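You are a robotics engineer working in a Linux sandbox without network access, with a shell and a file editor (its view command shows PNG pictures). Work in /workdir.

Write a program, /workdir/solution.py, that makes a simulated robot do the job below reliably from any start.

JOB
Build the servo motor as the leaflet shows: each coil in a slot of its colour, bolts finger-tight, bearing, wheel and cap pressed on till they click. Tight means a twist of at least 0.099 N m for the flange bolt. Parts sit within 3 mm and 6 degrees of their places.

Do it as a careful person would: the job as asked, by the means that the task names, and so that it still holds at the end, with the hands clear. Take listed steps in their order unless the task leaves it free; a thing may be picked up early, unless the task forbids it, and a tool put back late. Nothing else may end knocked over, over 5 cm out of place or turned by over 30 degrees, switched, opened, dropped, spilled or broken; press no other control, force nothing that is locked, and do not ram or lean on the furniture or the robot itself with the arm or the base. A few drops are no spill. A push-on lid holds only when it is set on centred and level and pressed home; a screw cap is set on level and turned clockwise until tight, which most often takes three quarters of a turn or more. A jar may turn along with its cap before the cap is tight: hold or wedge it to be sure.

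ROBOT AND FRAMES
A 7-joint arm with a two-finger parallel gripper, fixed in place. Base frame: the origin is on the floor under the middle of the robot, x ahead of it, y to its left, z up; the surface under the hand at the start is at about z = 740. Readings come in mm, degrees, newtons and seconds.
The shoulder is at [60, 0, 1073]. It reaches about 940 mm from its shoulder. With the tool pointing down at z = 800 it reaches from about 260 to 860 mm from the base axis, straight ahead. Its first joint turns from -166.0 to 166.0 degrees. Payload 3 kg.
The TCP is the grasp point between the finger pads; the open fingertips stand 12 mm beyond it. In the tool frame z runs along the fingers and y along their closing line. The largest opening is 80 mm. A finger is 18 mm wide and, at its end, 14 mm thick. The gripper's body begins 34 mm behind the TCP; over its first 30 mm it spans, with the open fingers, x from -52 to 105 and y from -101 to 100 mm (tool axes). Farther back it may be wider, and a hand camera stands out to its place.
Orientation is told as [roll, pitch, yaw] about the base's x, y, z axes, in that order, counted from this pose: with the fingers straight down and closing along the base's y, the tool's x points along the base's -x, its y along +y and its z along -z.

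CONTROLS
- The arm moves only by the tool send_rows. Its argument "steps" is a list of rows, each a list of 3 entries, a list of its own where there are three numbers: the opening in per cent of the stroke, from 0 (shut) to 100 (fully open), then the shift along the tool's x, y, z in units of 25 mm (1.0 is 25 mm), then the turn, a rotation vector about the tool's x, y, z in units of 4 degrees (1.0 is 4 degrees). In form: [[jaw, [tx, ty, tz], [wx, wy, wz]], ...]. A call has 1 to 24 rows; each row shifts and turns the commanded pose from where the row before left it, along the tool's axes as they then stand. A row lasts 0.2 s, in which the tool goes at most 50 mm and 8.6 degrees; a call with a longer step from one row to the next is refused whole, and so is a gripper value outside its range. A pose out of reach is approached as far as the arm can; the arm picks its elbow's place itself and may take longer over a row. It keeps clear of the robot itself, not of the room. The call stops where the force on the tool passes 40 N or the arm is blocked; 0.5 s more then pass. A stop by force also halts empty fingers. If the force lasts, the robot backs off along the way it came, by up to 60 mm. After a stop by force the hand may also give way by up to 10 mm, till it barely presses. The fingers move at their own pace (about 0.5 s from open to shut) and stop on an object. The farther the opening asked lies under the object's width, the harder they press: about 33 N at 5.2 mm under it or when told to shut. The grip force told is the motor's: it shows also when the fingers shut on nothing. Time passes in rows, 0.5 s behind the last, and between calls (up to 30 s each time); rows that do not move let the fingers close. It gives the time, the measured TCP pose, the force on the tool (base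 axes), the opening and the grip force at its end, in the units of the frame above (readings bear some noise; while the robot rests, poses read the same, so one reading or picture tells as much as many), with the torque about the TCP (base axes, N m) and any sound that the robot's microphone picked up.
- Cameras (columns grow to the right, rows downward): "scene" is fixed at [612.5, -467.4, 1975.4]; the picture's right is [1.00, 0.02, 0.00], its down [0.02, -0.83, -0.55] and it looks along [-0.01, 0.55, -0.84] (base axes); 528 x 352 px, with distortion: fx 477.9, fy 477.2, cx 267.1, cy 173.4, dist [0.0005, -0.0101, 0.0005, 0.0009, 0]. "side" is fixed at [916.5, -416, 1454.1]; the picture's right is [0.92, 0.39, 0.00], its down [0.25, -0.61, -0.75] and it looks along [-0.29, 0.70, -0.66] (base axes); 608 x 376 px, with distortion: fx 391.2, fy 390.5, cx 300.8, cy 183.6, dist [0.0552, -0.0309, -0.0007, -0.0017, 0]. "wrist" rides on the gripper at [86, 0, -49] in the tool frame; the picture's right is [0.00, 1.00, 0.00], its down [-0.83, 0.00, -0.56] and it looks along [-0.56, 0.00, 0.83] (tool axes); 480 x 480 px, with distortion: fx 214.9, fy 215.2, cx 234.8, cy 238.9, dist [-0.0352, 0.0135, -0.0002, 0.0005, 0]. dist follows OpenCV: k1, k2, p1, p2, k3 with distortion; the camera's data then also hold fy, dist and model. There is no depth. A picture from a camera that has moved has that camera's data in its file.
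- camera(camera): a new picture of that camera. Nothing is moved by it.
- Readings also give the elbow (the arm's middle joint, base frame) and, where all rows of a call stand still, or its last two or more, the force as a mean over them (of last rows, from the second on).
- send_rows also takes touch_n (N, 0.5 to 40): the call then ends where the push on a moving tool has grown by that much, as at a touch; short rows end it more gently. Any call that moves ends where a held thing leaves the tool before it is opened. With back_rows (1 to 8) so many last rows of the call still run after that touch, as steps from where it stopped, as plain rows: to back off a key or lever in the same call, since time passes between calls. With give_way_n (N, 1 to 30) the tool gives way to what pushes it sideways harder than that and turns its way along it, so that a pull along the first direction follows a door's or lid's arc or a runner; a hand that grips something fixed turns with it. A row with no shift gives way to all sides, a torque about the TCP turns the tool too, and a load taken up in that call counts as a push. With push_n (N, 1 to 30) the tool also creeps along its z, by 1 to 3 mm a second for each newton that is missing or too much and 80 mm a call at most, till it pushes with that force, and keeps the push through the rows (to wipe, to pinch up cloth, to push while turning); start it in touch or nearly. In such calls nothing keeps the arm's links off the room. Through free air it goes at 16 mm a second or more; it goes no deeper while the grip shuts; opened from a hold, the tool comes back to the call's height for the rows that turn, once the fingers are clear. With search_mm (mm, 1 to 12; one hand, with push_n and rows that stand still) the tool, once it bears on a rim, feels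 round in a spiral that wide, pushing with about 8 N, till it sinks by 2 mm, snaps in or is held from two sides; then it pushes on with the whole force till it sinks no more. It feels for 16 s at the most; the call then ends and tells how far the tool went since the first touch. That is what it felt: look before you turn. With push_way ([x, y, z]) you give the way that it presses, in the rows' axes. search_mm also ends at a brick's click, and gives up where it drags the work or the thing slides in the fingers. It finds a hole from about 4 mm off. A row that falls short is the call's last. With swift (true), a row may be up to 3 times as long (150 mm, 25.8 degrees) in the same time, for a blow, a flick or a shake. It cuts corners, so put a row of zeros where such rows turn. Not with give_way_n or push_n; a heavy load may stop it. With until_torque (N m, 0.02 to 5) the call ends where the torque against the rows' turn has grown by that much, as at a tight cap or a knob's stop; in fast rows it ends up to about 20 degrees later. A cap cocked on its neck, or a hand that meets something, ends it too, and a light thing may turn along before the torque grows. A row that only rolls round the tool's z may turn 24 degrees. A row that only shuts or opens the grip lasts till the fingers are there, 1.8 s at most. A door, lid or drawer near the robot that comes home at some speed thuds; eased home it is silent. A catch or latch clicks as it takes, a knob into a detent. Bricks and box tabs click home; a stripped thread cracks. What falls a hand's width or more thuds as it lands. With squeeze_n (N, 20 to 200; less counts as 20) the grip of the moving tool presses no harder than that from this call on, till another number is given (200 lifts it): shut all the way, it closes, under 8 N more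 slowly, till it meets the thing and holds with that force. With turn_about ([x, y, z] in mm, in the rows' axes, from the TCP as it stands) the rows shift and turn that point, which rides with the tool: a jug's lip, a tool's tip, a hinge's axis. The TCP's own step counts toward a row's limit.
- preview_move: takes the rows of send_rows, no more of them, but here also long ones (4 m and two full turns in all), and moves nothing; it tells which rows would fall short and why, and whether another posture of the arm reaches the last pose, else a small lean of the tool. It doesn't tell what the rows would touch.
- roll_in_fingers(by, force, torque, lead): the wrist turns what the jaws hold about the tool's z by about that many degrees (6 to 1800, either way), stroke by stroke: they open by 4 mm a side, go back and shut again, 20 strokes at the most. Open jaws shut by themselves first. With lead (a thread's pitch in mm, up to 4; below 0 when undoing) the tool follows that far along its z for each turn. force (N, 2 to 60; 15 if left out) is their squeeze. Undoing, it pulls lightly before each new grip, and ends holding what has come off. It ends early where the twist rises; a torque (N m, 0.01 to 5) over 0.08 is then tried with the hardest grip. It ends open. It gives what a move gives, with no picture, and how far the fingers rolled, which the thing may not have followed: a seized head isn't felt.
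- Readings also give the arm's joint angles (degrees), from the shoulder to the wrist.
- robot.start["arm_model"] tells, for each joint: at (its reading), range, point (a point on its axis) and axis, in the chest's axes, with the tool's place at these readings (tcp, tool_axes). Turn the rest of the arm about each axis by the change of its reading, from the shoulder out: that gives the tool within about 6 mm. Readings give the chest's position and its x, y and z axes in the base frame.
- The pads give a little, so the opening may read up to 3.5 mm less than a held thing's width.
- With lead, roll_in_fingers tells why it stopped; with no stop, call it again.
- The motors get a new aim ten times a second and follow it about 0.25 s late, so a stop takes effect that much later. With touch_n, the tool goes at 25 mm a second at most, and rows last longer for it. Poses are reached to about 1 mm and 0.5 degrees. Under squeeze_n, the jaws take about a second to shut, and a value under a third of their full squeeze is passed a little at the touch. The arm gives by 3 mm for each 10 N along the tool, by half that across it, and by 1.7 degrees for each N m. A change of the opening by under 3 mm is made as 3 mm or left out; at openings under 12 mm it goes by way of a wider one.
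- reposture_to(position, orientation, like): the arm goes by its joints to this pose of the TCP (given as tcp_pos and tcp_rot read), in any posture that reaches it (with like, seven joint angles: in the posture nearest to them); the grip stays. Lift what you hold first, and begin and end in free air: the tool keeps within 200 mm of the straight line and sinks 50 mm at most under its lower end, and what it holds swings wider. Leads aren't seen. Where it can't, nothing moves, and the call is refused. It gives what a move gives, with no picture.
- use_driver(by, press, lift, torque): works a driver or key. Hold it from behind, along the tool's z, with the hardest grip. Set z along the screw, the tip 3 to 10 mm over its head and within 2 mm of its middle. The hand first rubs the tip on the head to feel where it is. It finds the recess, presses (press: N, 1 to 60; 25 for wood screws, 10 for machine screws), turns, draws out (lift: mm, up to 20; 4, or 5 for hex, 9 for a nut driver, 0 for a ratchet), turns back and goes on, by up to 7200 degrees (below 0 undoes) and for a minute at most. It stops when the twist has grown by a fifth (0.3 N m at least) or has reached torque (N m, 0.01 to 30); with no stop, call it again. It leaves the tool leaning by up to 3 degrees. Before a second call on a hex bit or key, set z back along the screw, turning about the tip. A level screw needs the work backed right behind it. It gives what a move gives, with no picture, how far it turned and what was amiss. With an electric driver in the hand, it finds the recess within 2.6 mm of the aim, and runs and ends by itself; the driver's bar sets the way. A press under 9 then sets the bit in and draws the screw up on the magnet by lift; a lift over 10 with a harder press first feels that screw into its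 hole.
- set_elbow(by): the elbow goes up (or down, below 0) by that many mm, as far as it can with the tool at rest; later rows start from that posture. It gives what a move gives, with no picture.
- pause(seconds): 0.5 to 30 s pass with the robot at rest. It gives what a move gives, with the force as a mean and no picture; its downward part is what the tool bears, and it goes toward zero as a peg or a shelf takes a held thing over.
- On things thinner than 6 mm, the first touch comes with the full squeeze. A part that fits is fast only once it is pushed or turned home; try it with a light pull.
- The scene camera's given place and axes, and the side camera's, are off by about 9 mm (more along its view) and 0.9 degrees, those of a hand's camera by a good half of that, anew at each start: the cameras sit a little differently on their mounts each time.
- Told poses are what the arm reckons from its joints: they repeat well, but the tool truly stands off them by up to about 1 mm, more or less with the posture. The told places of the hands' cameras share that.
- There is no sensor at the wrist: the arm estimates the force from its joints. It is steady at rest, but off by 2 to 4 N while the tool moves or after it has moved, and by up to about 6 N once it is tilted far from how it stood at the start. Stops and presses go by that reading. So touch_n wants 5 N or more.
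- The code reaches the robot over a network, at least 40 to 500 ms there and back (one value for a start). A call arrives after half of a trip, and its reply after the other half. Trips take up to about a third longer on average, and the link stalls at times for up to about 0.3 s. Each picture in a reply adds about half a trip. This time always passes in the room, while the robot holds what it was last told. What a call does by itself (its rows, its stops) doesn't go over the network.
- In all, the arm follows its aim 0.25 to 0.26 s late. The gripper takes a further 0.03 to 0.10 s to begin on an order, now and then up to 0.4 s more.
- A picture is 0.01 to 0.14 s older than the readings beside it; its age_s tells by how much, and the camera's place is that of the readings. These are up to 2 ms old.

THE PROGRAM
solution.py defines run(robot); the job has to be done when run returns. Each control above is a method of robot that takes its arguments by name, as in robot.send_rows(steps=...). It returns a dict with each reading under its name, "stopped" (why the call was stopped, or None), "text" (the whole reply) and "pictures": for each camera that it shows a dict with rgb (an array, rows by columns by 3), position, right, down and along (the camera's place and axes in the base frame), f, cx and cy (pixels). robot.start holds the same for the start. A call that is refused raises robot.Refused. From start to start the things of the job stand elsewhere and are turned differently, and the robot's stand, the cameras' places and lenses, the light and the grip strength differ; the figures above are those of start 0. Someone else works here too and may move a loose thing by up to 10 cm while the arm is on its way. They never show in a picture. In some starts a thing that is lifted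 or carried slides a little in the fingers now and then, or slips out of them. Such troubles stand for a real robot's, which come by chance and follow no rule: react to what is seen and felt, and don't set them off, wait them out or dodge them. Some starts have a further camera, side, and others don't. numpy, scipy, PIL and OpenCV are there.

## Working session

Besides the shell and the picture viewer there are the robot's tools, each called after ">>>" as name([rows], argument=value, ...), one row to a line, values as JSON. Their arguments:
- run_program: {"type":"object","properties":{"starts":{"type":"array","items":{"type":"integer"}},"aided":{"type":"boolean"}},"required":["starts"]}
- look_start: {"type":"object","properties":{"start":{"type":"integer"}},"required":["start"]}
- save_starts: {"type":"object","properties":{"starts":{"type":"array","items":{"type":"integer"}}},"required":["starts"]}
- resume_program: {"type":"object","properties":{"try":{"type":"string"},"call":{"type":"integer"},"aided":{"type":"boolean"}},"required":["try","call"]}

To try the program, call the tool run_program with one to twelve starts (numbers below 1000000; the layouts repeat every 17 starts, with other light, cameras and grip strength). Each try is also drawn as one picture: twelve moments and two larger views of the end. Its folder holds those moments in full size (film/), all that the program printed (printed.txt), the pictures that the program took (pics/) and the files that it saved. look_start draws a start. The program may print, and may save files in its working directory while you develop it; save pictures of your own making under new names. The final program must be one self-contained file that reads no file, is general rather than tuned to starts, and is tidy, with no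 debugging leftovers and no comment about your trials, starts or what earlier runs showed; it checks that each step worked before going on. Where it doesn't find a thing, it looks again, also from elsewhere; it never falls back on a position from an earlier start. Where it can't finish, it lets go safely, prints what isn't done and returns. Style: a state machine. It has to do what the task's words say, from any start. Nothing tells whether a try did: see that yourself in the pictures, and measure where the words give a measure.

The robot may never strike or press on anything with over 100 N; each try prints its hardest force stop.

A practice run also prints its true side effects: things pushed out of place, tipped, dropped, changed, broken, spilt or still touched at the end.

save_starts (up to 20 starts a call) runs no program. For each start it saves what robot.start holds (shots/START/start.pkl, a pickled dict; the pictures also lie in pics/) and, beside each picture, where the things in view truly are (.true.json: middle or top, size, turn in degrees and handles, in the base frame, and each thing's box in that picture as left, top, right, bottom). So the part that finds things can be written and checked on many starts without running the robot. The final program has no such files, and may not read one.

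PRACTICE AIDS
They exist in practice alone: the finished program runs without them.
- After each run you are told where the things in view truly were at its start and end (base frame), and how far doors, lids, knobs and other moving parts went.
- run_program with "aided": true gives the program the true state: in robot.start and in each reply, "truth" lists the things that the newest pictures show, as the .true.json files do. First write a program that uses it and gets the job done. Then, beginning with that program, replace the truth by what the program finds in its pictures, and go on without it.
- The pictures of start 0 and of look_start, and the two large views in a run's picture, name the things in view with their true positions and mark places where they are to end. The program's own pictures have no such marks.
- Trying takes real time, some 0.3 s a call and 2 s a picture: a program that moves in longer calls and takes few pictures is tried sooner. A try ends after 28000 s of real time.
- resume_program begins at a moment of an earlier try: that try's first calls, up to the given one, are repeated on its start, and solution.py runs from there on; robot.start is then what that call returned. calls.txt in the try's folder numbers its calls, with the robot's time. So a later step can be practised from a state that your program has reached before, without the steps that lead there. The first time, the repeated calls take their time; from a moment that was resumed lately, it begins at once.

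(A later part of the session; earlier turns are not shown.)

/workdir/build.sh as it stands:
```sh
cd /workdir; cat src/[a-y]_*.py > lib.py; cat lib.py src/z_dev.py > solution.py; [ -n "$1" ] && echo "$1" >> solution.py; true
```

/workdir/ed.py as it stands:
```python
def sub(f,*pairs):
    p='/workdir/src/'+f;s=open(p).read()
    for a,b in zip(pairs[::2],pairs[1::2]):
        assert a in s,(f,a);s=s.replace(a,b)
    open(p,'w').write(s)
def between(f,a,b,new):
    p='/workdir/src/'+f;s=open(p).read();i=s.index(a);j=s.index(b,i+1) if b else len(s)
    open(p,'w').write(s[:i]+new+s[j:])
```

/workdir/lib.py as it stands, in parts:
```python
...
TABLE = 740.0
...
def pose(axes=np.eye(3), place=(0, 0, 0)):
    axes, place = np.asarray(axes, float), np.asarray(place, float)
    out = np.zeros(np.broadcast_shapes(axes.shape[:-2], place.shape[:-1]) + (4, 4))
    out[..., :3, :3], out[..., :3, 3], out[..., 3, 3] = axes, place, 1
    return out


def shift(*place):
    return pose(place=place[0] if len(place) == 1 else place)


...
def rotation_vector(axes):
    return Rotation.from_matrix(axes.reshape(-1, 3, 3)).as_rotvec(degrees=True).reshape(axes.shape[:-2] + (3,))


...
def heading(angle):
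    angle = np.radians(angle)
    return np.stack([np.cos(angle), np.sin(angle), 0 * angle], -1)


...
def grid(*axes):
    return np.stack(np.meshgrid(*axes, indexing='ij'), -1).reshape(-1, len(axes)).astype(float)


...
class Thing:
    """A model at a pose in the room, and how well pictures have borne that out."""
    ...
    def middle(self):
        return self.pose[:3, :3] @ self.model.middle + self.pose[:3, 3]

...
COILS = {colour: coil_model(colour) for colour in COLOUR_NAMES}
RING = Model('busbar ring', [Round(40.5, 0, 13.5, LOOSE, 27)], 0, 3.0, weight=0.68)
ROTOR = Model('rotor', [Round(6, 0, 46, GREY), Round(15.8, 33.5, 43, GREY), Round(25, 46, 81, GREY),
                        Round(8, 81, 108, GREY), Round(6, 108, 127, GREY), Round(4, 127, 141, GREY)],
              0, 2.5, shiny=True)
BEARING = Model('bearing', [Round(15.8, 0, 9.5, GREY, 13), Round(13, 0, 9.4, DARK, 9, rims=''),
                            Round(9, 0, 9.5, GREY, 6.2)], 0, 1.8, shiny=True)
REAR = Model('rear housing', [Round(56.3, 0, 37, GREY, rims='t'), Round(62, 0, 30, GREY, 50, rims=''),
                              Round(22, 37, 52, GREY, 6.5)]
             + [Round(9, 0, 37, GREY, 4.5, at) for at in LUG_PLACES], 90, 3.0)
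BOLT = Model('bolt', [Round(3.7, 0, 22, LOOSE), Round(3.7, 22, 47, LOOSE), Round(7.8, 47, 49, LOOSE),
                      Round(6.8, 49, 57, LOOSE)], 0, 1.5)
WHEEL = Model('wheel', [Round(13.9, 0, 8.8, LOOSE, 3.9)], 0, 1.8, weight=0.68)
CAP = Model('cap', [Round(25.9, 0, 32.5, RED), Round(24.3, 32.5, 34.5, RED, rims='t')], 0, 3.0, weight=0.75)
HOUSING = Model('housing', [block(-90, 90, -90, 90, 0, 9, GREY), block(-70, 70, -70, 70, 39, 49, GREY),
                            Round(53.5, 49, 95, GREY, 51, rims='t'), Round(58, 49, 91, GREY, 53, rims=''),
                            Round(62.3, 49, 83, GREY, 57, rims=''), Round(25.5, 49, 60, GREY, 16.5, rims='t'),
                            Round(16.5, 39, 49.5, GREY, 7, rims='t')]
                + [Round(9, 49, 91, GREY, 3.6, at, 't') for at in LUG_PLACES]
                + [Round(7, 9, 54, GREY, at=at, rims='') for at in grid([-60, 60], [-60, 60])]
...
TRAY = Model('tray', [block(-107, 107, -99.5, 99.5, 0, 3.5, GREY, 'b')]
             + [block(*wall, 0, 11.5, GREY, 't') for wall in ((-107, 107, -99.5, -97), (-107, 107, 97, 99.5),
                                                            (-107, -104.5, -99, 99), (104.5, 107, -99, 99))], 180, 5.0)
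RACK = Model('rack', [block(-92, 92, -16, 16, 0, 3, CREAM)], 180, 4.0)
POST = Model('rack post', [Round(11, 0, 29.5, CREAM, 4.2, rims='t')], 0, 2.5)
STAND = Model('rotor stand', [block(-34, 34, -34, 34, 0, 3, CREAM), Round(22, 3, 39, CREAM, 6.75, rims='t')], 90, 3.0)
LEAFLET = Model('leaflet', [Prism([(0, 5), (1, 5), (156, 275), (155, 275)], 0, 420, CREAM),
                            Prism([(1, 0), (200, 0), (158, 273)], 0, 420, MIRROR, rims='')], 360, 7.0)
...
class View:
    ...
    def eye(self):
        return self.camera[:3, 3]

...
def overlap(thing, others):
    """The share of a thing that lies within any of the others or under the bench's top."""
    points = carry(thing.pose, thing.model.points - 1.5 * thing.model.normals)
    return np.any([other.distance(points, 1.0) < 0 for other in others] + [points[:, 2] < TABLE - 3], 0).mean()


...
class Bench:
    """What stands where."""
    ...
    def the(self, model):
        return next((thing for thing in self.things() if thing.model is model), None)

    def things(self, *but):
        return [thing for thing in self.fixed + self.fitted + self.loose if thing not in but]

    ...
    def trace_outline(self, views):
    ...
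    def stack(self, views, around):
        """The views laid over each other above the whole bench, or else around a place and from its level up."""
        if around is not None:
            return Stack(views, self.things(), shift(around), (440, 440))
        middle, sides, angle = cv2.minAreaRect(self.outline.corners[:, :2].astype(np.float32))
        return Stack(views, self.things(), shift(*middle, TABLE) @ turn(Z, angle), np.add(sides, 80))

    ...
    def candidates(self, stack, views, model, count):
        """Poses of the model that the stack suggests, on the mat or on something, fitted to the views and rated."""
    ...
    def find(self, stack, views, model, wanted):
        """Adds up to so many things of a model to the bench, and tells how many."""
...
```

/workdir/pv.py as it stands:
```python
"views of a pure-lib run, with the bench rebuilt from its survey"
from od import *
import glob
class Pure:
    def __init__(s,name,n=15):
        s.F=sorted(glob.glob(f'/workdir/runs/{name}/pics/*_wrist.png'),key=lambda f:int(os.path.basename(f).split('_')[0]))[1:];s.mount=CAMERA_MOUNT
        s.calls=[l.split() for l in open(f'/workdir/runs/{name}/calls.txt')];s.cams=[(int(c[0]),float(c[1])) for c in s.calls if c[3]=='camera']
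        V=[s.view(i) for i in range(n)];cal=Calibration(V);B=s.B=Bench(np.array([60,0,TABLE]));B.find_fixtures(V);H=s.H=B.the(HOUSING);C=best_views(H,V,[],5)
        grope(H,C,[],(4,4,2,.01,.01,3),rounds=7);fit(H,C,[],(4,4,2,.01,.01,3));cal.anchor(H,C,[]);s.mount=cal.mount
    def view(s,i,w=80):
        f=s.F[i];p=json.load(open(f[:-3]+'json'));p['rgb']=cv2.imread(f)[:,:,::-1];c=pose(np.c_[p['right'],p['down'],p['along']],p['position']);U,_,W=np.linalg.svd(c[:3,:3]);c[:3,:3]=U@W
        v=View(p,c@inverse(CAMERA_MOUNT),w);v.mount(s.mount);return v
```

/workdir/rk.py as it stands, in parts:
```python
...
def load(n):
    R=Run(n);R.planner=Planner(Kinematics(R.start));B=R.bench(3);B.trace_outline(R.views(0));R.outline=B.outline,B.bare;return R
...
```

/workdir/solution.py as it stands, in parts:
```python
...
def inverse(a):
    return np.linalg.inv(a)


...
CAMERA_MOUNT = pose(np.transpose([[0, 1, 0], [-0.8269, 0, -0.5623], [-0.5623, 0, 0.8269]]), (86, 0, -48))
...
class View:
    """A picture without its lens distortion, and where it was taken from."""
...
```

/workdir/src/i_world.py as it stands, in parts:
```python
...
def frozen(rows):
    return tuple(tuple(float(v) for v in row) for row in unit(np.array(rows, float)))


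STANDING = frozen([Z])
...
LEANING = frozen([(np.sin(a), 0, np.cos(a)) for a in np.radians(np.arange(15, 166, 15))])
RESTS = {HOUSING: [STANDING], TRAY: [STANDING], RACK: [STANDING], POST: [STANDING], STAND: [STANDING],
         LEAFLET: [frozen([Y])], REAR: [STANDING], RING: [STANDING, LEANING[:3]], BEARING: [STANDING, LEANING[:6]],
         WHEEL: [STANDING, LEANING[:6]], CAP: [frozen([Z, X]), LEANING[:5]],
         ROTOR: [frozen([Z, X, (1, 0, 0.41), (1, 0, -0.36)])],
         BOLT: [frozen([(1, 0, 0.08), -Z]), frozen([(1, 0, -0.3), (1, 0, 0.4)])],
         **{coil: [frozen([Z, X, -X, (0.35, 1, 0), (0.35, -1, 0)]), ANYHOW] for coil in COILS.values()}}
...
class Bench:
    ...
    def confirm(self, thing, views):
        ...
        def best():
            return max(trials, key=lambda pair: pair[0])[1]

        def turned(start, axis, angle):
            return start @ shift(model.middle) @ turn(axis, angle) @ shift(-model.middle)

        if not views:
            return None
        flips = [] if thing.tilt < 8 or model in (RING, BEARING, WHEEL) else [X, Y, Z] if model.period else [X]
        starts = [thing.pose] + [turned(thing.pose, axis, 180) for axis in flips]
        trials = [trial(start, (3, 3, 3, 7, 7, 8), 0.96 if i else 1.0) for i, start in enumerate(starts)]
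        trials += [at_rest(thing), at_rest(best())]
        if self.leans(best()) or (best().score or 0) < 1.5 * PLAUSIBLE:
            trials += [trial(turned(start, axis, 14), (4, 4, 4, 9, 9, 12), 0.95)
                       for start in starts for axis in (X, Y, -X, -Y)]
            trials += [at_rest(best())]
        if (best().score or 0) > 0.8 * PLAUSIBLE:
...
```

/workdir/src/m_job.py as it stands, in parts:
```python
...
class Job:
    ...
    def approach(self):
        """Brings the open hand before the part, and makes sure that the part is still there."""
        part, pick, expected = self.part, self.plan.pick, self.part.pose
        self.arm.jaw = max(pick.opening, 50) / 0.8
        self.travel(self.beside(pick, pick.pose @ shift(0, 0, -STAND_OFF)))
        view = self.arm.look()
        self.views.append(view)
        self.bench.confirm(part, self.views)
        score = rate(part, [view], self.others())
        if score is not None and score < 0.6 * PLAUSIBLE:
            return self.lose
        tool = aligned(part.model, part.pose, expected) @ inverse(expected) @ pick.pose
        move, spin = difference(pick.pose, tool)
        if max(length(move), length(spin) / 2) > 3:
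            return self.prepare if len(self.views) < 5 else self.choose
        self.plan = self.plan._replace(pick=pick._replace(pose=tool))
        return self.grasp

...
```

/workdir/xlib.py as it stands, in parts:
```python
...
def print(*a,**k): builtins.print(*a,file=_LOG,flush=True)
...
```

```bash
cd /workdir && cat > e.py <<'EOF'
from ed import *
sub('i_world.py',
"""RESTS = {HOUSING""","""PROPPED = frozen(np.concatenate([np.tan(np.radians(a)) * heading(np.arange(0, 90, 22.5)) + Z for a in (10, 20, 30, 40)]))
RESTS = {HOUSING""",
"""         LEAFLET: [frozen([Y])], REAR: [STANDING], RING: [STANDING, LEANING[:3]], BEARING: [STANDING, LEANING[:6]],
         WHEEL: [STANDING, LEANING[:6]], CAP: [frozen([Z, X]), LEANING[:5]],
         ROTOR: [frozen([Z, X, (1, 0, 0.41), (1, 0, -0.36)])],
""","""         LEAFLET: [frozen([Y])], REAR: [STANDING, PROPPED], RING: [STANDING, LEANING[:3]],
         BEARING: [STANDING, LEANING[:6]], WHEEL: [STANDING, LEANING[:6]], CAP: [frozen([Z, X]), LEANING[:5]],
         ROTOR: [frozen([Z, X, (1, 0, 0.41), (1, 0, -0.36)]), LEANING[:8]],
""",
"model in (RING, BEARING, WHEEL) else","model in (RING, BEARING, WHEEL, REAR) else")
sub('m_job.py',"self.arm.jaw = max(pick.opening, 50) / 0.8","self.arm.jaw = np.clip(pick.opening, 50, 80) / 0.8")
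EOF
python3 e.py && sh build.sh && cat src/l_arm.py && cat > q.py <<'EOF'
from pv import *
import pickle,time
P=Pure.__new__(Pure);name='024_start214'
P.F=sorted(glob.glob(f'/workdir/runs/{name}/pics/*_wrist.png'),key=lambda f:int(os.path.basename(f).split('_')[0]))[1:]
x=pickle.load(open('/tmp/p214.pkl','rb'));print(type(x[1]),[type(a) for a in x[1]][:3], len(P.F))
EOF
timeout 200 python3 q.py
```

```text
# ------------------------------------------------------------------------------------------------------------ the arm

class Arm:
    """The robot's controls, in terms of poses."""

    def __init__(self, robot):
        self.robot, self.mount, self.jaw, self.clicked = robot, CAMERA_MOUNT, 100.0, False
        self.read(robot.start)

    def read(self, reply, asked=None):
        """Takes in a reply. Rows go on from the motors' aim, which is reckoned from poses asked for and measured."""
        axes = Rotation.from_euler('xyz', reply['tcp_rot'], degrees=True).as_matrix()
        self.pose = pose(axes, reply['tcp_pos']) @ DOWN
        self.joints, self.force = np.array(reply['joint angles']), np.array(reply['contact_force'])
        self.opening, self.stopped = reply['grip_width'], reply.get('stopped') or ''
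        self.clicked |= any(sound in str(reply.get('heard')) for sound in ('snap', 'click'))
        if asked is None or self.stopped or not self.is_at(asked, 1.6):
            self.aim, self.samples = self.pose, 1
        else:
            self.samples = min(self.samples + 1, 4)
            self.aim = nudge(asked, *np.divide(difference(asked, self.pose), self.samples))

    def row(self, step=np.eye(4)):
        return [float(self.jaw), (step[:3, 3] / 25).tolist(), (rotation_vector(step[:3, :3]) / 4).tolist()]

    def follow(self, poses, **options):
        """Goes through the poses, and tells whether the tool got to the last."""
        for i in range(0, len(poses), 23):
            some = poses[i:i + 23]
            rows = [self.row(step) for step in inverse(np.concatenate([self.aim[None], some[:-1]])) @ some]
            self.read(self.robot.send_rows(steps=rows + [self.row()], **options), some[-1])
            if self.stopped or not self.is_at(some[-1]):
                return False
        return True

    def move(self, goal, step=30.0):
        return self.follow(line(self.pose, goal, step, 6.0))

    def creep(self, goal, touch=8.0, gentle=12.0):
        """Goes straight to the goal, over the last stretch very slowly, unless it touches something."""
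        whole = max(length(difference(self.pose, goal)[0]), 1e-3)
        near = nudge(self.pose, *np.multiply(difference(self.pose, goal), max(0.0, 1 - gentle / whole)))
        return self.follow(np.concatenate([line(self.pose, near, 12.0, 4.0), line(near, goal, 2.5)]), touch_n=touch)

    def is_at(self, goal, within=4.0):
        move, spin = difference(self.pose, goal)
        return length(move) < within and length(spin) < within

    def open_to(self, opening):
        self.jaw = min(opening / 0.8, 100.0)
        self.read(self.robot.send_rows(steps=[self.row()]), self.aim)

    def press(self, force, search=None):
        options = {'search_mm': search} if search else {}
        self.read(self.robot.send_rows(steps=[self.row()] * 8, push_n=force, push_way=(-self.pose[2, :3]).tolist(),
                                       **options))

    def unload(self, rest):
        """Rises till the tool bears on nothing harder than it did at rest."""
        for _ in range(4):
            push = self.force[2] - rest[2]
            if push > 3.5:
                self.move(shift(0.3 * push * Z) @ self.aim)

    def reposture(self, goal, joints):
        angles = Rotation.from_matrix((goal @ DOWN)[:3, :3]).as_euler('xyz', degrees=True)
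        try:
            self.read(self.robot.reposture_to(position=goal[:3, 3].tolist(), orientation=angles.tolist(),
                                              like=joints.tolist()))
        except self.robot.Refused:
            pass

    def roll(self, angle, torque, lead):
        """Turns what is between the fingers, and tells how far they rolled."""
        reply = self.robot.roll_in_fingers(by=angle, force=40, torque=torque, lead=lead)
        self.read(reply)
        self.jaw = self.opening / 0.8
        return reply['fingers rolled']

    def look(self):
        view = View(self.robot.camera(camera='wrist')['pictures']['wrist'], self.pose, self.opening)
        view.mount(self.mount)
        return view
<class 'list'> [<class 'tuple'>, <class 'tuple'>, <class 'tuple'>] 513
```

```bash
cd /workdir && cat > e.py <<'EOF'
from ed import *
sub('m_job.py',"self.arm.jaw = np.clip(pick.opening, 50, 80) / 0.8","self.arm.jaw = max(pick.opening, 50) / 0.8")
sub('l_arm.py',"""        return [float(self.jaw), (step[:3, 3] / 25).tolist(), (rotation_vector(step[:3, :3]) / 4).tolist()]""",
"""        return [min(float(self.jaw), 100.0), (step[:3, 3] / 25).tolist(), (rotation_vector(step[:3, :3]) / 4).tolist()]""",
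"self.jaw = min(opening / 0.8, 100.0)","self.jaw = opening / 0.8")
EOF
python3 e.py && sh build.sh && awk 'length>120' lib.py; cat > q.py <<'EOF'
from pv import *
import pickle,time
P=Pure.__new__(Pure);name='024_start214'
P.F=sorted(glob.glob(f'/workdir/runs/{name}/pics/*_wrist.png'),key=lambda f:int(os.path.basename(f).split('_')[0]))[1:]
P.mount,fixed=pickle.load(open('/tmp/p214.pkl','rb'))
M={m.name:m for m in [HOUSING,LEAFLET,TRAY,RACK,POST,STAND,REAR,CAP,RING,ROTOR,BEARING,WHEEL,BOLT,*COILS.values()]}
B=Bench(np.array([60,0,TABLE]));B.trace_outline([P.view(i) for i in range(15)])
B.fixed=[Thing(M[f[0]],f[1],f[2]) for f in fixed]
for t in B.fixed: print(t.model.name,t.middle.round())
H=B.the(HOUSING)
B.fitted=[Thing(RING,H.pose@shift(108*Z)),Thing(ROTOR,H.pose@shift(16*Z)),Thing(BEARING,H.pose@shift(126*Z))]
for i in range(150,200):
    v=P.view(i);print(i,v.eye.round(),end=' | ')
print()
for rng,around in ((range(153,157),np.array([689,397,TABLE])),(range(157,171),None),(range(171,190),None)):
    V=[P.view(i) for i in rng];B.loose=[];t=time.time()
    st=B.stack(V,around);c=B.candidates(st,V,REAR,6)
    print(rng,time.time()-t,[(x.middle.round(),round(x.tilt),round(x.score,2),round(overlap(x,B.things()),2)) for x in c])
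    B.find(st,V,REAR,1);print([(x.middle.round(),round(x.tilt),round(x.score,2)) for x in B.loose])
EOF
timeout 500 python3 q.py
```

```text
PROPPED = frozen(np.concatenate([np.tan(np.radians(a)) * heading(np.arange(0, 90, 22.5)) + Z for a in (10, 20, 30, 40)]))Traceback (most recent call last):
  File "/workdir/q.py", line 8, in <module>
    B.fixed=[Thing(M[f[0]],f[1],f[2]) for f in fixed]
                                ~^^^
IndexError: tuple index out of range
```

```bash
cd /workdir && cat > e.py <<'EOF'
from ed import *
sub('i_world.py',"PROPPED = frozen(np.concatenate([np.tan(np.radians(a)) * heading(np.arange(0, 90, 22.5)) + Z for a in (10, 20, 30, 40)]))",
"PROPPED = frozen([np.tan(np.radians(tilt)) * heading(way) + Z for tilt, way in grid([10, 20, 30, 40], [0, 22, 45, 68])])")
EOF
python3 e.py && sh build.sh && awk 'length>120' lib.py; sed -i 's/Thing(M\[f\[0\]\],f\[1\],f\[2\])/Thing(M[f[0]],f[1])/' q.py; timeout 500 python3 q.py
```

```text
housing [460. 388. 788.]
leaflet [608. 696. 877.]
tray [234. 543. 746.]
rack [346. 276. 742.]
rotor stand [633. 321. 760.]
rack post [295. 327. 758.]
rack post [329. 293. 758.]
rack post [364. 259. 758.]
rack post [397. 225. 758.]
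150 [669. 176. 923.] | 151 [857. 280. 974.] | 152 [660. 391. 973.] | 153 [666. 493. 922.] | 154 [649. 471. 939.] | 155 [633. 494. 974.] | 156 [533. 305. 923.] | 157 [691. 214. 922.] | 158 [802. 398. 974.] | 159 [  91.  307. 1054.] | 160 [ 208.  270. 1054.] | 161 [ 302.  192. 1054.] | 162 [ 358.   82. 1055.] | 163 [ 366.  -40. 1055.] | 164 [ 740. -128. 1031.] | 165 [ 747.   70. 1031.] | 166 [ 701.  261. 1031.] | 167 [ 601.  431. 1031.] | 168 [ 457.  566. 1031.] | 169 [ 281.  655. 1031.] | 170 [  87.  690. 1030.] | 171 [ 534.  433. 1006.] | 172 [531. 269. 967.] | 173 [391. 267. 967.] | 174 [321. 387. 967.] | 175 [  43.  308. 1055.] | 176 [ 164.  290. 1055.] | 177 [ 269.  226. 1055.] | 178 [ 342.  126. 1055.] | 179 [ 368.    7. 1055.] | 180 [ 751.  -20. 1031.] | 181 [ 729.  176. 1031.] | 182 [ 651.  358. 1032.] | 183 [ 527.  511. 1031.] | 184 [ 363.  621. 1031.] | 185 [ 175.  682. 1032.] | 186 [ -22.  686. 1032.] | 187 [ 534.  432. 1006.] | 188 [531. 269. 967.] | 189 [392. 268. 966.] | 190 [322. 388. 967.] | 191 [  -5.  301. 1054.] | 192 [ 117.  302. 1054.] | 193 [ 231.  256. 1055.] | 194 [ 317.  169. 1054.] | 195 [ 363.   55. 1054.] | 196 [ 746.   88. 1030.] | 197 [ 693.  278. 1031.] | 198 [ 590.  446. 1031.] | 199 [ 442.  577. 1031.] | 
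range(153, 157) 3.9637534618377686 [(array([689., 397., 784.]), 21, np.float64(0.55), np.float64(0.0)), (array([689., 397., 785.]), 20, np.float64(0.54), np.float64(0.0)), (array([689., 397., 785.]), 21, np.float64(0.32), np.float64(0.0)), (array([690., 398., 766.]), 0, np.float64(0.2), np.float64(0.01)), (array([692., 399., 766.]), 0, np.float64(0.17), np.float64(0.01)), (array([702., 364., 764.]), 0, np.float64(0.15), np.float64(0.02)), (array([695., 366., 777.]), 6, np.float64(0.15), np.float64(0.03)), (array([688., 404., 795.]), 55, np.float64(0.14), np.float64(0.04)), (array([702., 362., 764.]), 0, np.float64(0.14), np.float64(0.03)), (array([690., 402., 776.]), 22, np.float64(0.11), np.float64(0.06)), (array([668., 336., 777.]), 27, np.float64(0.1), np.float64(0.13)), (array([657., 348., 778.]), 25, np.float64(0.08), np.float64(0.11)), (array([664., 340., 768.]), 0, np.float64(0.08), np.float64(0.06)), (array([659., 363., 766.]), 0, np.float64(0.07), np.float64(0.13)), (array([642., 362., 783.]), 18, np.float64(0.07), np.float64(0.07)), (array([649., 345., 768.]), 0, np.float64(0.07), np.float64(0.05)), (array([657., 410., 766.]), 0, np.float64(0.06), np.float64(0.01)), (array([671., 326., 768.]), 0, np.float64(0.06), np.float64(0.06)), (array([629., 356., 768.]), 0, np.float64(0.06), np.float64(0.07)), (array([565., 405., 797.]), 4, np.float64(0.06), np.float64(0.06)), (array([640., 357., 781.]), 56, np.float64(0.05), np.float64(0.2)), (array([655., 320., 769.]), 0, np.float64(0.05), np.float64(0.05)), (array([594., 327., 809.]), 44, np.float64(0.04), np.float64(0.06)), (array([605., 341., 767.]), 0, np.float64(0.04), np.float64(0.17))]
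[(array([690., 397., 784.]), 21, np.float64(0.59))]
range(157, 171) 9.599178075790405 [(array([689., 396., 785.]), 20, np.float64(0.52), np.float64(0.0)), (array([689., 396., 785.]), 20, np.float64(0.52), np.float64(0.0)), (array([689., 396., 784.]), 20, np.float64(0.51), np.float64(0.0)), (array([689., 396., 784.]), 20, np.float64(0.51), np.float64(0.0)), (array([688., 397., 782.]), 20, np.float64(0.45), np.float64(0.0)), (array([689., 397., 767.]), 0, np.float64(0.22), np.float64(0.01)), (array([682., 397., 766.]), 0, np.float64(0.15), np.float64(0.01)), (array([690., 397., 766.]), 0, np.float64(0.14), np.float64(0.01)), (array([651., 401., 766.]), 0, np.float64(0.12), np.float64(0.03)), (array([657., 348., 796.]), 34, np.float64(0.1), np.float64(0.07)), (array([649., 366., 792.]), 34, np.float64(0.1), np.float64(0.05)), (array([644., 356., 793.]), 30, np.float64(0.1), np.float64(0.06)), (array([648., 351., 767.]), 0, np.float64(0.1), np.float64(0.13)), (array([655., 348., 770.]), 0, np.float64(0.1), np.float64(0.03)), (array([647., 359., 797.]), 26, np.float64(0.09), np.float64(0.04)), (array([662., 358., 766.]), 0, np.float64(0.09), np.float64(0.13)), (array([636., 362., 795.]), 37, np.float64(0.09), np.float64(0.03)), (array([652., 357., 766.]), 0, np.float64(0.09), np.float64(0.14)), (array([355., 292., 803.]), 47, np.float64(0.09), np.float64(0.03)), (array([663., 341., 769.]), 0, np.float64(0.08), np.float64(0.06)), (array([310., 541., 769.]), 0, np.float64(0.07), np.float64(0.02)), (array([673., 323., 795.]), 39, np.float64(0.06), np.float64(0.07)), (array([172., 566., 769.]), 0, np.float64(0.06), np.float64(0.01)), (array([172., 552., 770.]), 0, np.float64(0.04), np.float64(0.02))]
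[(array([689., 396., 784.]), 20, np.float64(0.55))]
range(171, 190) 12.756345272064209 [(array([689., 396., 784.]), 20, np.float64(0.51), np.float64(0.0)), (array([688., 396., 784.]), 21, np.float64(0.51), np.float64(0.0)), (array([689., 395., 782.]), 21, np.float64(0.44), np.float64(0.0)), (array([690., 397., 781.]), 20, np.float64(0.31), np.float64(0.0)), (array([689., 397., 765.]), 0, np.float64(0.22), np.float64(0.01)), (array([692., 398., 779.]), 21, np.float64(0.21), np.float64(0.03)), (array([694., 397., 765.]), 0, np.float64(0.18), np.float64(0.01)), (array([695., 397., 765.]), 0, np.float64(0.17), np.float64(0.01)), (array([649., 384., 766.]), 0, np.float64(0.1), np.float64(0.12)), (array([651., 353., 769.]), 0, np.float64(0.1), np.float64(0.06)), (array([684., 356., 766.]), 0, np.float64(0.1), np.float64(0.1)), (array([654., 346., 800.]), 60, np.float64(0.1), np.float64(0.08)), (array([649., 351., 791.]), 47, np.float64(0.1), np.float64(0.11)), (array([646., 353., 769.]), 0, np.float64(0.09), np.float64(0.06)), (array([661., 376., 803.]), 42, np.float64(0.09), np.float64(0.03)), (array([640., 358., 768.]), 0, np.float64(0.09), np.float64(0.07)), (array([644., 354., 790.]), 36, np.float64(0.09), np.float64(0.08)), (array([656., 349., 805.]), 29, np.float64(0.08), np.float64(0.05)), (array([643., 346., 810.]), 28, np.float64(0.08), np.float64(0.02)), (array([652., 474., 765.]), 0, np.float64(0.06), np.float64(0.12)), (array([234., 612., 769.]), 0, np.float64(0.05), np.float64(0.02)), (array([222., 611., 769.]), 0, np.float64(0.05), np.float64(0.02)), (array([162., 547., 769.]), 0, np.float64(0.04), np.float64(0.02))]
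[(array([689., 396., 784.]), 20, np.float64(0.55))]
```

>>> save_starts(starts=[214])

```text
shots/214: start.pkl, pics/000_scene.true.json, pics/000_wrist.true.json, pics/000_side.true.json
```

```bash
cd /workdir && cat build.sh && sed -n 508,522p runs/024_start214/calls.txt
```

```text
cd /workdir; cat src/[a-y]_*.py > lib.py; cat lib.py src/z_dev.py > solution.py; [ -n "$1" ] && echo "$1" >> solution.py; true
508 977.9 s send_rows
509 979.2 s send_rows
510 981.1 s send_rows
511 981.2 s camera
512 984.9 s send_rows
513 984.9 s camera
514 990.5 s send_rows
515 991.9 s send_rows
516 991.9 s camera
517 994.1 s send_rows
518 995.7 s reposture_to
519 995.8 s camera
520 1004.6 s send_rows
521 1004.6 s camera
522 1006.2 s send_rows
```

```bash
cd /workdir && cat > dev214.txt <<'EOF'
def DEV(J):
    import glob,json,os
    J.start=pickle.load(open('/workdir/shots/214/start.pkl','rb'))
    mount,fixed=pickle.load(open('/tmp/p214.pkl','rb'))
    M={m.name:m for m in [HOUSING,LEAFLET,TRAY,RACK,POST,STAND]}
    F=sorted(glob.glob('/workdir/runs/024_start214/pics/*_wrist.png'),key=lambda f:int(os.path.basename(f).split('_')[0]))[1:]
    def view(i):
        f=F[i];p=json.load(open(f[:-3]+'json'));p['rgb']=cv2.imread(f)[:,:,::-1];c=pose(np.c_[p['right'],p['down'],p['along']],p['position']);U,_,W=np.linalg.svd(c[:3,:3]);c[:3,:3]=U@W
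        v=View(p,c@inverse(CAMERA_MOUNT),80);v.mount(mount);return v
    B=J.bench;B.trace_outline([view(i) for i in range(15)]);B.fixed=[Thing(M[f[0]],f[1],1.) for f in fixed];H=B.the(HOUSING)
    B.fitted=[Thing(RING,H.pose@shift(108*Z),1.),Thing(ROTOR,H.pose@shift(16*Z),1.),Thing(BEARING,H.pose@shift(126*Z),1.)]
    J.arm.mount=mount;J.slots=[(0,0)];J.steps=J.steps[12:];J.sweeps=1;J.survey=J.choose
_run=run
def run(robot):
    class R:
        start={**pickle.load(open('/workdir/shots/214/start.pkl','rb')),**{k:v for k,v in robot.start.items() if k!='pictures'}}
        def __getattr__(s,n): return getattr(robot,n)
    _run(R())
EOF
sh build.sh "$(cat dev214.txt)"; python3 -c "
import pickle;d=pickle.load(open('shots/214/start.pkl','rb'));print(d.keys())"; grep -n "class Thing" -A8 src/c_solids.py; python3 -m py_compile solution.py && echo ok
```

```text
dict_keys(['stopped', 'text', 'time', 'tcp_pos', 'tcp_rot', 'contact_force', 'moment', 'grip_width', 'grasp_force', 'joint angles', 'elbow', 'chest position', 'chest axes', 'pictures', 'arm_model'])
160:class Thing:
161-    """A model at a pose in the room, and how well pictures have borne that out."""
162-
163-    def __init__(self, model, at, score=0.0):
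164-        self.model, self.pose, self.score = model, at, score
165-
166-    @property
167-    def middle(self):
168-        return self.pose[:3, :3] @ self.model.middle + self.pose[:3, 3]
ok
```

>>> resume_program(try="024_start214", call=519)

```text
start 214: the program ran to its end; ended at 2133 s after 309 calls; force stops 0; side effects: none; picture: runs/026_start214/film.png
truly, at the start (base frame, mm): red coil middle [40.0, 513.0, 771.0], turned -98.0 degrees; yellow coil middle [328.0, 406.0, 771.0], turned -160.0 degrees; blue coil middle [138.0, 437.0, 771.0], turned 13.0 degrees; red coil middle [68.0, 653.0, 771.0], turned 178.0 degrees; yellow coil middle [413.0, 511.0, 771.0], turned -139.0 degrees; blue coil middle [235.0, 338.0, 771.0], turned -5.0 degrees; red coil middle [446.0, 613.0, 771.0], turned -13.0 degrees; yellow coil middle [235.0, 625.0, 774.0], turned -2.0 degrees; blue coil middle [262.0, 559.0, 774.0], turned -66.0 degrees; servo rotor middle [507.0, 568.0, 810.0], turned 55.0 degrees; busbar ring middle [564.0, 238.0, 747.0], turned 167.0 degrees; rear housing middle [800.0, 317.0, 766.0], turned -123.0 degrees; sealed bearing middle [424.0, 92.0, 745.0], turned 115.0 degrees; flange bolt middle [383.0, 195.0, 746.0], turned -115.0 degrees; flange bolt middle [356.0, 316.0, 746.0], turned -3.0 degrees; flange bolt middle [564.0, 440.0, 746.0], turned 76.0 degrees
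truly, at the end (base frame, mm): red coil middle [429.0, 368.0, 823.0], turned -146.0 degrees; yellow coil middle [433.0, 416.0, 823.0], turned 135.0 degrees; blue coil middle [481.0, 419.0, 823.0], turned 57.0 degrees; red coil middle [456.0, 426.0, 823.0], turned 93.0 degrees; yellow coil middle [450.0, 353.0, 823.0], turned -105.0 degrees; blue coil middle [476.0, 355.0, 823.0], turned -65.0 degrees; red coil middle [494.0, 373.0, 823.0], turned -25.0 degrees; yellow coil middle [496.0, 399.0, 823.0], turned 16.0 degrees; blue coil middle [422.0, 393.0, 823.0], turned 175.0 degrees; servo rotor middle [460.0, 389.0, 826.0], turned 50.0 degrees; busbar ring middle [459.0, 388.0, 855.0], turned -163.0 degrees; rear housing middle [460.0, 389.0, 858.0], turned -45.0 degrees; sealed bearing middle [460.0, 389.0, 871.0], turned 158.0 degrees; flange bolt middle [526.0, 389.0, 851.0], turned -169.0 degrees; flange bolt middle [460.0, 323.0, 851.0], turned -51.0 degrees; flange bolt middle [460.0, 455.0, 851.0], turned 0.0 degrees
The motor is built.
```

```bash
cd /workdir && cp lib.py solution.py && cat lv.sh && grep -v '^   #\|^   pic' runs/026_start214/log.txt | head -40 | cut -c1-220; grep -c TROUBLE runs/026_start214/log.txt
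```

```text
# lv.sh run from to : condensed log between state numbers
awk -v a=$2 -v b=$3 '/^[A-Z_]+ \[[0-9]+\]/{match($0,/\[[0-9]+\]/);k=substr($0,RSTART+1,RLENGTH-2)+0} k>=a&&k<=b' runs/$1/log.txt | sed 's/ real[0-9]* cpu[0-9]*//; s/  */ /g; s/\[ /[/g; s/ \]/]/g' | grep -v "${4:-^ #\|^CHOOSE\|^RELEASE\|^ACCEPT\|^INSERT\|^CARRY\|^APPROACH\|^GRASP\|^ goal}" | cut -c1-${5:-170}
CHOOSE [0] real962 cpu2
SEARCH [1] real962 cpu2
   rear housing[689. 396. 783.]t20s0.59 cap[728.  40. 757.]t0s0.54 wheel[699. 266. 744.]t0s0.56 bolt[602.  82. 745.]t85s0.56 bolt[585. 483. 745.]t85s0.54 bolt[641. 464. 745.]t85s0.50 bolt[383. 194. 745.]t85s0.45 housing[
CHOOSE [2] real1033 cpu32
INSPECT [3] rear housing [688.9 396.4 783.4] yaw-96.5 tilt20.1 s0.59 real1033 cpu32
   confirm rear housing [-0.2 -0.   1.1] tilt21 0.57
PREPARE [4] rear housing [688.7 396.4 784.6] yaw-96.4 tilt20.9 s0.57 real1063 cpu33
   plan home=True w44 grip0.4 pick1.4/13 open60 place1.0/10 [459.7 388.3 831.5]
APPROACH [5] rear housing [688.7 396.4 784.6] yaw-96.4 tilt20.9 s0.57 real1064 cpu34
   confirm rear housing [-0.2  0.2 -0.2] tilt21 0.56
GRASP [6] rear housing [688.5 396.6 784.4] yaw-96.5 tilt20.5 s0.56 real1069 cpu34
   inhand [-0.2  0.4 -0.3] [ 0.2 -0.1 -0.1] s0.57 [688.6 397.3 844.3] tilt20.7
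CARRY [7] rear housing [688.6 397.3 844.3] yaw-6.8 tilt20.7 s0.56 real1079 cpu35
   inhand [-0.  0. -0.] [-0.  -0.1  0.1] s0.60 [459.3 388.  948.1] tilt0.1
   goal [459.7 388.3 831.5] sight [0. 0. 0.]
INSERT [8] rear housing [459.3 388.  948.1] yaw44.9 tilt0.1 s0.56 real1086 cpu35
RELEASE [9] rear housing [459.2 388.6 857.9] yaw44.9 tilt0.1 s0.56 real1098 cpu35
CHECK [10] rear housing [459.2 388.6 857.9] yaw44.9 tilt0.1 s0.56 real1102 cpu35
   checked (array([459.5, 388.5, 858. ]), 0.6) tilt0.6 yaw44.8 s0.62
ACCEPT [11] rear housing [459.5 388.5 858. ] yaw44.8 tilt0.6 s0.62 real1108 cpu35
CHOOSE [12] rear housing [459.5 388.5 858. ] yaw44.8 tilt0.6 s0.62 real1108 cpu35
INSPECT [13] bolt [382.6 194.  745.4] yaw155.8 tilt85.4 s0.45 real1108 cpu35
   confirm bolt [1.  0.5 0.8] tilt85 0.33
PREPARE [14] bolt [383.6 194.5 746.1] yaw153.6 tilt85.5 s0.33 real1116 cpu36
   plan home=False w57 grip9.0 pick2.4/0 open73 place0.8/0 [684.6 198.2 744. ]
APPROACH [15] bolt [383.6 194.5 746.1] yaw153.6 tilt85.5 s0.33 real1117 cpu37
   confirm bolt [-1.4 -0.3 -1. ] tilt85 0.35
GRASP [16] bolt [382.2 194.3 745.2] yaw119.0 tilt84.9 s0.35 real1126 cpu38
   inhand [-1.   0.3 -0.1] [-0.9 -0.1  0.8] s0.58 [381.8 194.8 805.1] tilt85.9
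CARRY [17] bolt [381.8 194.8 805.1] yaw154.3 tilt85.9 s0.35 real1137 cpu38
   inhand [-0.7 -0.   0.4] [-0.3  0.  -0.5] s0.55 [500.8 168.1 780. ] tilt85.8
   goal [524.6 182.2 744. ] sight [0. 0. 0.]
INSERT [18] bolt [500.8 168.1 780. ] yaw28.2 tilt85.8 s0.35 real1145 cpu38
RELEASE [19] bolt [500.5 168.  745.1] yaw31.6 tilt85.4 s0.35 real1151 cpu38
CHOOSE [20] bolt [500.5 168.  745.1] yaw31.6 tilt85.4 s0.35 real1156 cpu38
INSPECT [21] bolt [602.2  82.3 744.8] yaw14.7 tilt85.4 s0.56 real1156 cpu38
   confirm bolt [ 0.3 -0.7  1.4] tilt85 0.32
PREPARE [22] bolt [602.5  81.6 746.2] yaw14.9 tilt85.4 s0.32 real1164 cpu39
   plan home=True w8 grip1.8 pick1.8/22 open24 place6.3/63 [524.9 388.4 852. ]
APPROACH [23] bolt [602.5  81.6 746.2] yaw14.9 tilt85.4 s0.32 real1170 cpu46
0
```

View /workdir/runs/026_start214/film.png

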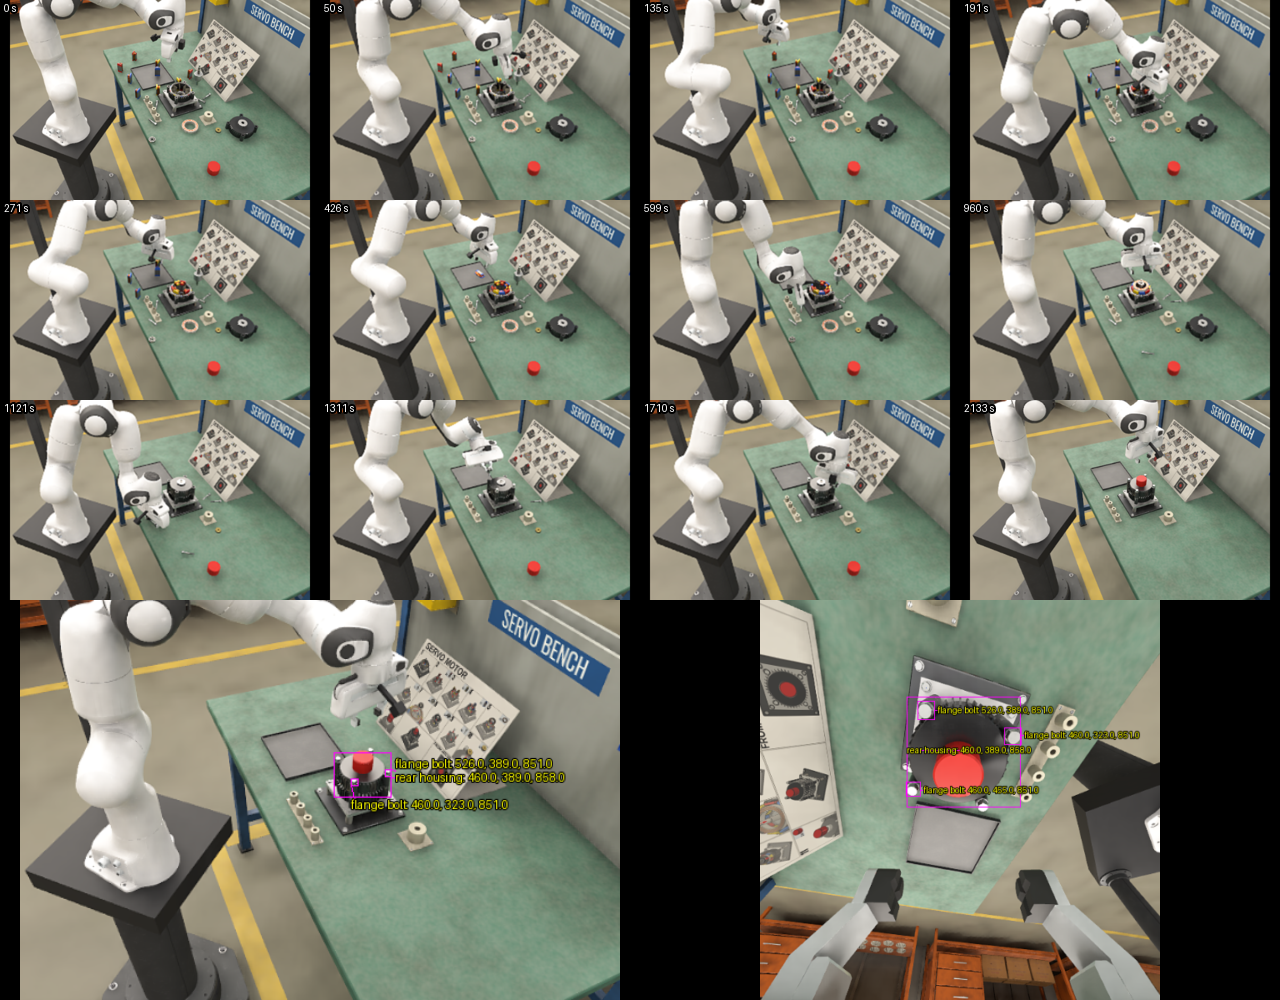

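```bash
cd /workdir && nproc && free -m | head -2 && ls -d runs/01[7-9]_* runs/022_* | sed 's/runs\///' | while read r; do [ -f runs/$r/log.pkl ] && echo $r; done | tr '\n' ' '; cat fin.py
```

```text
2
               total        used        free      shared  buff/cache   available
Mem:            3984         393        3593          13         241        3590
017_start101 017_start85 017_start86 017_start87 017_start88 017_start91 017_start94 017_start95 018_start102 018_start106 018_start107 018_start109 018_start110 018_start111 018_start113 018_start118 019_start119 019_start121 019_start124 019_start131 019_start132 019_start133 019_start134 019_start135 022_start142 022_start143 022_start144 022_start145 022_start146 022_start147 022_start152 022_start157 "measure bolts, wheel and cap in the pictures of pure-lib runs"
from od import *
import glob
ims=[]
for name in sys.argv[1:]:
    F=sorted(glob.glob(f'/workdir/runs/{name}/pics/*_wrist.png'),key=lambda f:int(os.path.basename(f).split('_')[0]))[1:]
    calls=[l.split()[3] for l in open(f'/workdir/runs/{name}/calls.txt')];after=calls[len(calls)-calls[::-1].index('roll_in_fingers'):].count('camera')
    def view(f):
        p=json.load(open(f[:-3]+'json'));p['rgb']=cv2.imread(f)[:,:,::-1];c=pose(np.c_[p['right'],p['down'],p['along']],p['position']);U,_,W=np.linalg.svd(c[:3,:3]);c[:3,:3]=U@W
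        v=View(p,c@inverse(CAMERA_MOUNT),70);v.mount(CAMERA_MOUNT);return v
    V=[view(f) for f in F[:16]];cal=Calibration(V);B=Bench(np.array([60,0,TABLE]));B.trace_outline(V);B.find(B.stack(V,None),V,HOUSING,1);H=B.the(HOUSING);C=best_views(H,V,[],5)
    grope(H,C,[],(4,4,2,.01,.01,3),rounds=7);fit(H,C,[],(4,4,2,.01,.01,3));cal.anchor(H,C,[])
    E=[view(f) for f in F[-after:]]
    for v in E: v.mount(cal.mount)
    R=Thing(REAR,H.pose@shift(0,0,91.5));fit(R,E,[H],(1,1,1,.5,.5,1));out=[]
    for at in LUG_PLACES:
        T=[]
        for z in (82.5,87,91):
            b=Thing(BOLT,H.pose@shift(at+z*Z));S=best_views(b,E,[H,R],5);fit(b,S,[H,R],(.7,.7,3,.1,.1,.1));T.append((rate(b,S,[H,R]) or 0,b.pose[2,3]-TABLE))
        out.append('%.1f(%.2f)'%max(T)[::-1])
    def meas(m,z,views,k):
        t=Thing(m,H.pose@shift(0,0,z));v=max(views,key=lambda v:rate(t,[v],[H,R]) or 0);fit(t,[v],[H,R],(1,1,3,2,2,1));ims.append(draw(v,[],H.pose[:3,3]+k*Z,45 if m is WHEEL else 100,260))
        return f'{m.name} {(t.pose-H.pose)[:3,3]} tilt{t.tilt:.1f} s{rate(t,[v],[H,R])/m.weight:.2f}'
    print(name,'pics',after,'rear',(R.pose-H.pose)[:3,3],'bolts',*out,meas(WHEEL,148,E[:-3],150),meas(CAP,128.5,E[-1:],130),flush=True);cv2.putText(ims[-2],name[-3:],(4,20),0,.7,(0,255,255),2)
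sheet(ims,4,'fin_'+sys.argv[1])
```

```bash
cd /workdir && (python3 cmpv.py 017_start85 017_start86 017_start87 017_start88 017_start91 017_start94 017_start95 017_start101 018_start107 018_start109 > /tmp/c1.txt 2>&1; python3 fin.py 024_start210 024_start211 024_start213 024_start215 024_start221 024_start222 > /tmp/f1.txt 2>&1) & 
cd /workdir && python3 cmpv.py 018_start110 018_start113 018_start118 019_start131 019_start132 019_start133 019_start134 022_start147 022_start142 > /tmp/c2.txt 2>&1; python3 fin.py 024_start223 024_start225 024_start229 024_start234 024_start237 > /tmp/f2.txt 2>&1; wait; cat /tmp/c1.txt /tmp/c2.txt /tmp/f1.txt /tmp/f2.txt | cut -c1-300
```

```text
Still running in the background as job /tmp/bash_jobs.1000/7d7dad3fc043 (pid 16192).
```

```bash
cat /tmp/bash_jobs.1000/7d7dad3fc043/stdout
```

```text
017_start85 [-10.  90.] [-10.  90.] 28 28 slots True OLD NEW
017_start86 [-10.  90.] [-10.  95.] 27 28 slots True OLD tray[799. 594. 748.]t0s0.61 NEW tray[309. 530. 746.]t0s0.56 blue coil[304. 450. 774.]t0s0.59
017_start87 [-15.  95.] [-15. 100.] 28 28 slots True OLD leaflet[803. 717. 878.]t90s0.74 NEW leaflet[670. 654. 878.]t90s0.75
017_start88 [  0. 110.] [ -5. 110.] 28 28 slots True OLD tray[459. 882. 748.]t0s0.56 NEW tray[170. 614. 746.]t0s0.50
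017_start91 [ 10. 110.] [ -5. 110.] 28 28 slots True OLD NEW
017_start94 [-10.  95.] [-10. 100.] 28 28 slots True OLD NEW
017_start95 [ -5. 105.] [-10. 105.] 28 28 slots True OLD NEW
017_start101 [-10. 100.] [-10. 105.] 28 28 slots True OLD tray[441. 860. 749.]t0s0.51 NEW tray[162. 615. 746.]t0s0.46
018_start107 [-60.  25.] [-60.  40.] 28 28 slots True OLD tray[971.  75. 749.]t0s0.50 NEW tray[601.  69. 746.]t0s0.48
018_start109 [  0. 100.] [ -5. 100.] 28 28 slots True OLD rack[539. 732. 744.]t0s0.70 NEW rack[346. 347. 742.]t0s0.48
018_start110 [-15. 105.] [-15. 105.] 28 28 slots True OLD leaflet[553. 662. 882.]t90s0.59 NEW leaflet[558. 655. 877.]t90s0.83
018_start113 [-10.  85.] [-10.  95.] 28 28 slots True OLD bolt[386. 300. 748.]t85s0.33 NEW bolt[380. 300. 750.]t85s0.38
018_start118 [  5. 100.] [ -5. 105.] 28 28 slots True OLD leaflet[522. 796. 882.]t90s0.50 tray[592. 764. 748.]t0s0.71 bolt[416. 329. 757.]t85s0.44 NEW leaflet[529. 791. 877.]t90s0.59 tray[163. 614. 746.]t0s0.54 bolt[ 93. 462. 748.]t83s0.41
019_start131 [-10. 100.] [-15. 105.] 28 28 slots True OLD NEW
019_start132 [ -5. 100.] [-10. 100.] 28 28 slots True OLD NEW
019_start133 [ -5. 100.] [-10. 100.] 28 28 slots True OLD NEW
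019_start134 [-10.  95.] [-15.  95.] 28 28 slots True OLD NEW
022_start147 [-10.  90.] [-10.  95.] 28 28 slots True OLD NEW
022_start142 [-10. 110.] [-10. 110.] 28 28 slots True OLD NEW
024_start210 pics 10 rear [ 0.1   0.18 92.42] bolts 82.7(0.51) 82.4(0.63) 82.6(0.68) 82.5(0.68) wheel [  0.25   0.25 146.67] tilt2.7 s0.87 cap [  0.33  -0.13 130.88] tilt0.5 s0.82
024_start211 pics 10 rear [ 0.7  -0.14 91.6 ] bolts 81.4(0.63) 82.1(0.66) 82.3(0.31) 82.6(0.65) wheel [  0.11   0.04 146.89] tilt1.4 s0.70 cap [  0.58  -0.08 130.08] tilt0.1 s0.84
024_start213 pics 10 rear [ 0.46  0.44 91.63] bolts 82.2(0.53) 82.8(0.69) 82.7(0.66) 82.1(0.54) wheel [  0.01   0.07 147.02] tilt0.9 s0.76 cap [ -0.07   0.24 130.01] tilt0.3 s0.89
024_start215 pics 10 rear [ 0.03  0.44 91.93] bolts 83.1(0.40) 81.1(0.62) 80.9(0.63) 82.1(0.59) wheel [ -0.42  -0.48 147.16] tilt2.2 s0.73 cap [ -0.5   -0.01 130.15] tilt0.6 s0.83
024_start221 pics 10 rear [ 0.2   0.42 91.99] bolts 82.6(0.60) 82.8(0.72) 83.0(0.61) 82.8(0.63) wheel [  0.23   0.34 147.12] tilt1.1 s0.73 cap [ -1.25   1.32 130.03] tilt3.0 s0.58
024_start222 pics 16 rear [-0.58 -0.37 91.92] bolts 83.1(0.69) 83.0(0.26) 82.8(0.56) 83.3(0.68) wheel [ -1.11  -0.11 146.  ] tilt1.2 s0.75 cap [  0.51   0.2  131.29] tilt0.7 s0.79
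024_start223 pics 10 rear [ 0.4   0.41 92.02] bolts 82.6(0.67) 82.4(0.65) 82.6(0.51) 82.5(0.48) wheel [ -0.22  -0.01 148.2 ] tilt1.5 s0.70 cap [  1.32  -0.08 131.37] tilt0.7 s0.77
024_start225 pics 23 rear [ 0.17  0.41 91.49] bolts 82.0(0.64) 82.3(0.62) 82.2(0.65) 82.8(0.67) wheel [  0.07   0.27 146.73] tilt1.2 s0.72 cap [  0.23   0.08 130.21] tilt0.7 s0.83
024_start229 pics 10 rear [-0.   -0.11 91.89] bolts 82.1(0.69) 82.4(0.60) 82.8(0.59) 82.3(0.64) wheel [ -0.23  -0.13 146.28] tilt2.2 s0.75 cap [  0.07   0.21 130.36] tilt0.3 s0.77
024_start234 pics 10 rear [-0.29  0.01 92.51] bolts 82.6(0.71) 82.3(0.57) 83.1(0.46) 82.7(0.63) wheel [ -0.05  -0.15 147.65] tilt1.6 s0.55 cap [  0.72  -0.77 130.32] tilt2.8 s0.66
024_start237 pics 10 rear [-0.17  0.36 91.99] bolts 82.4(0.56) 82.5(0.75) 83.0(0.65) 82.6(0.48) wheel [ -0.08   0.67 146.  ] tilt0.2 s0.78 cap [ -0.65   0.17 130.32] tilt1.9 s0.68
```

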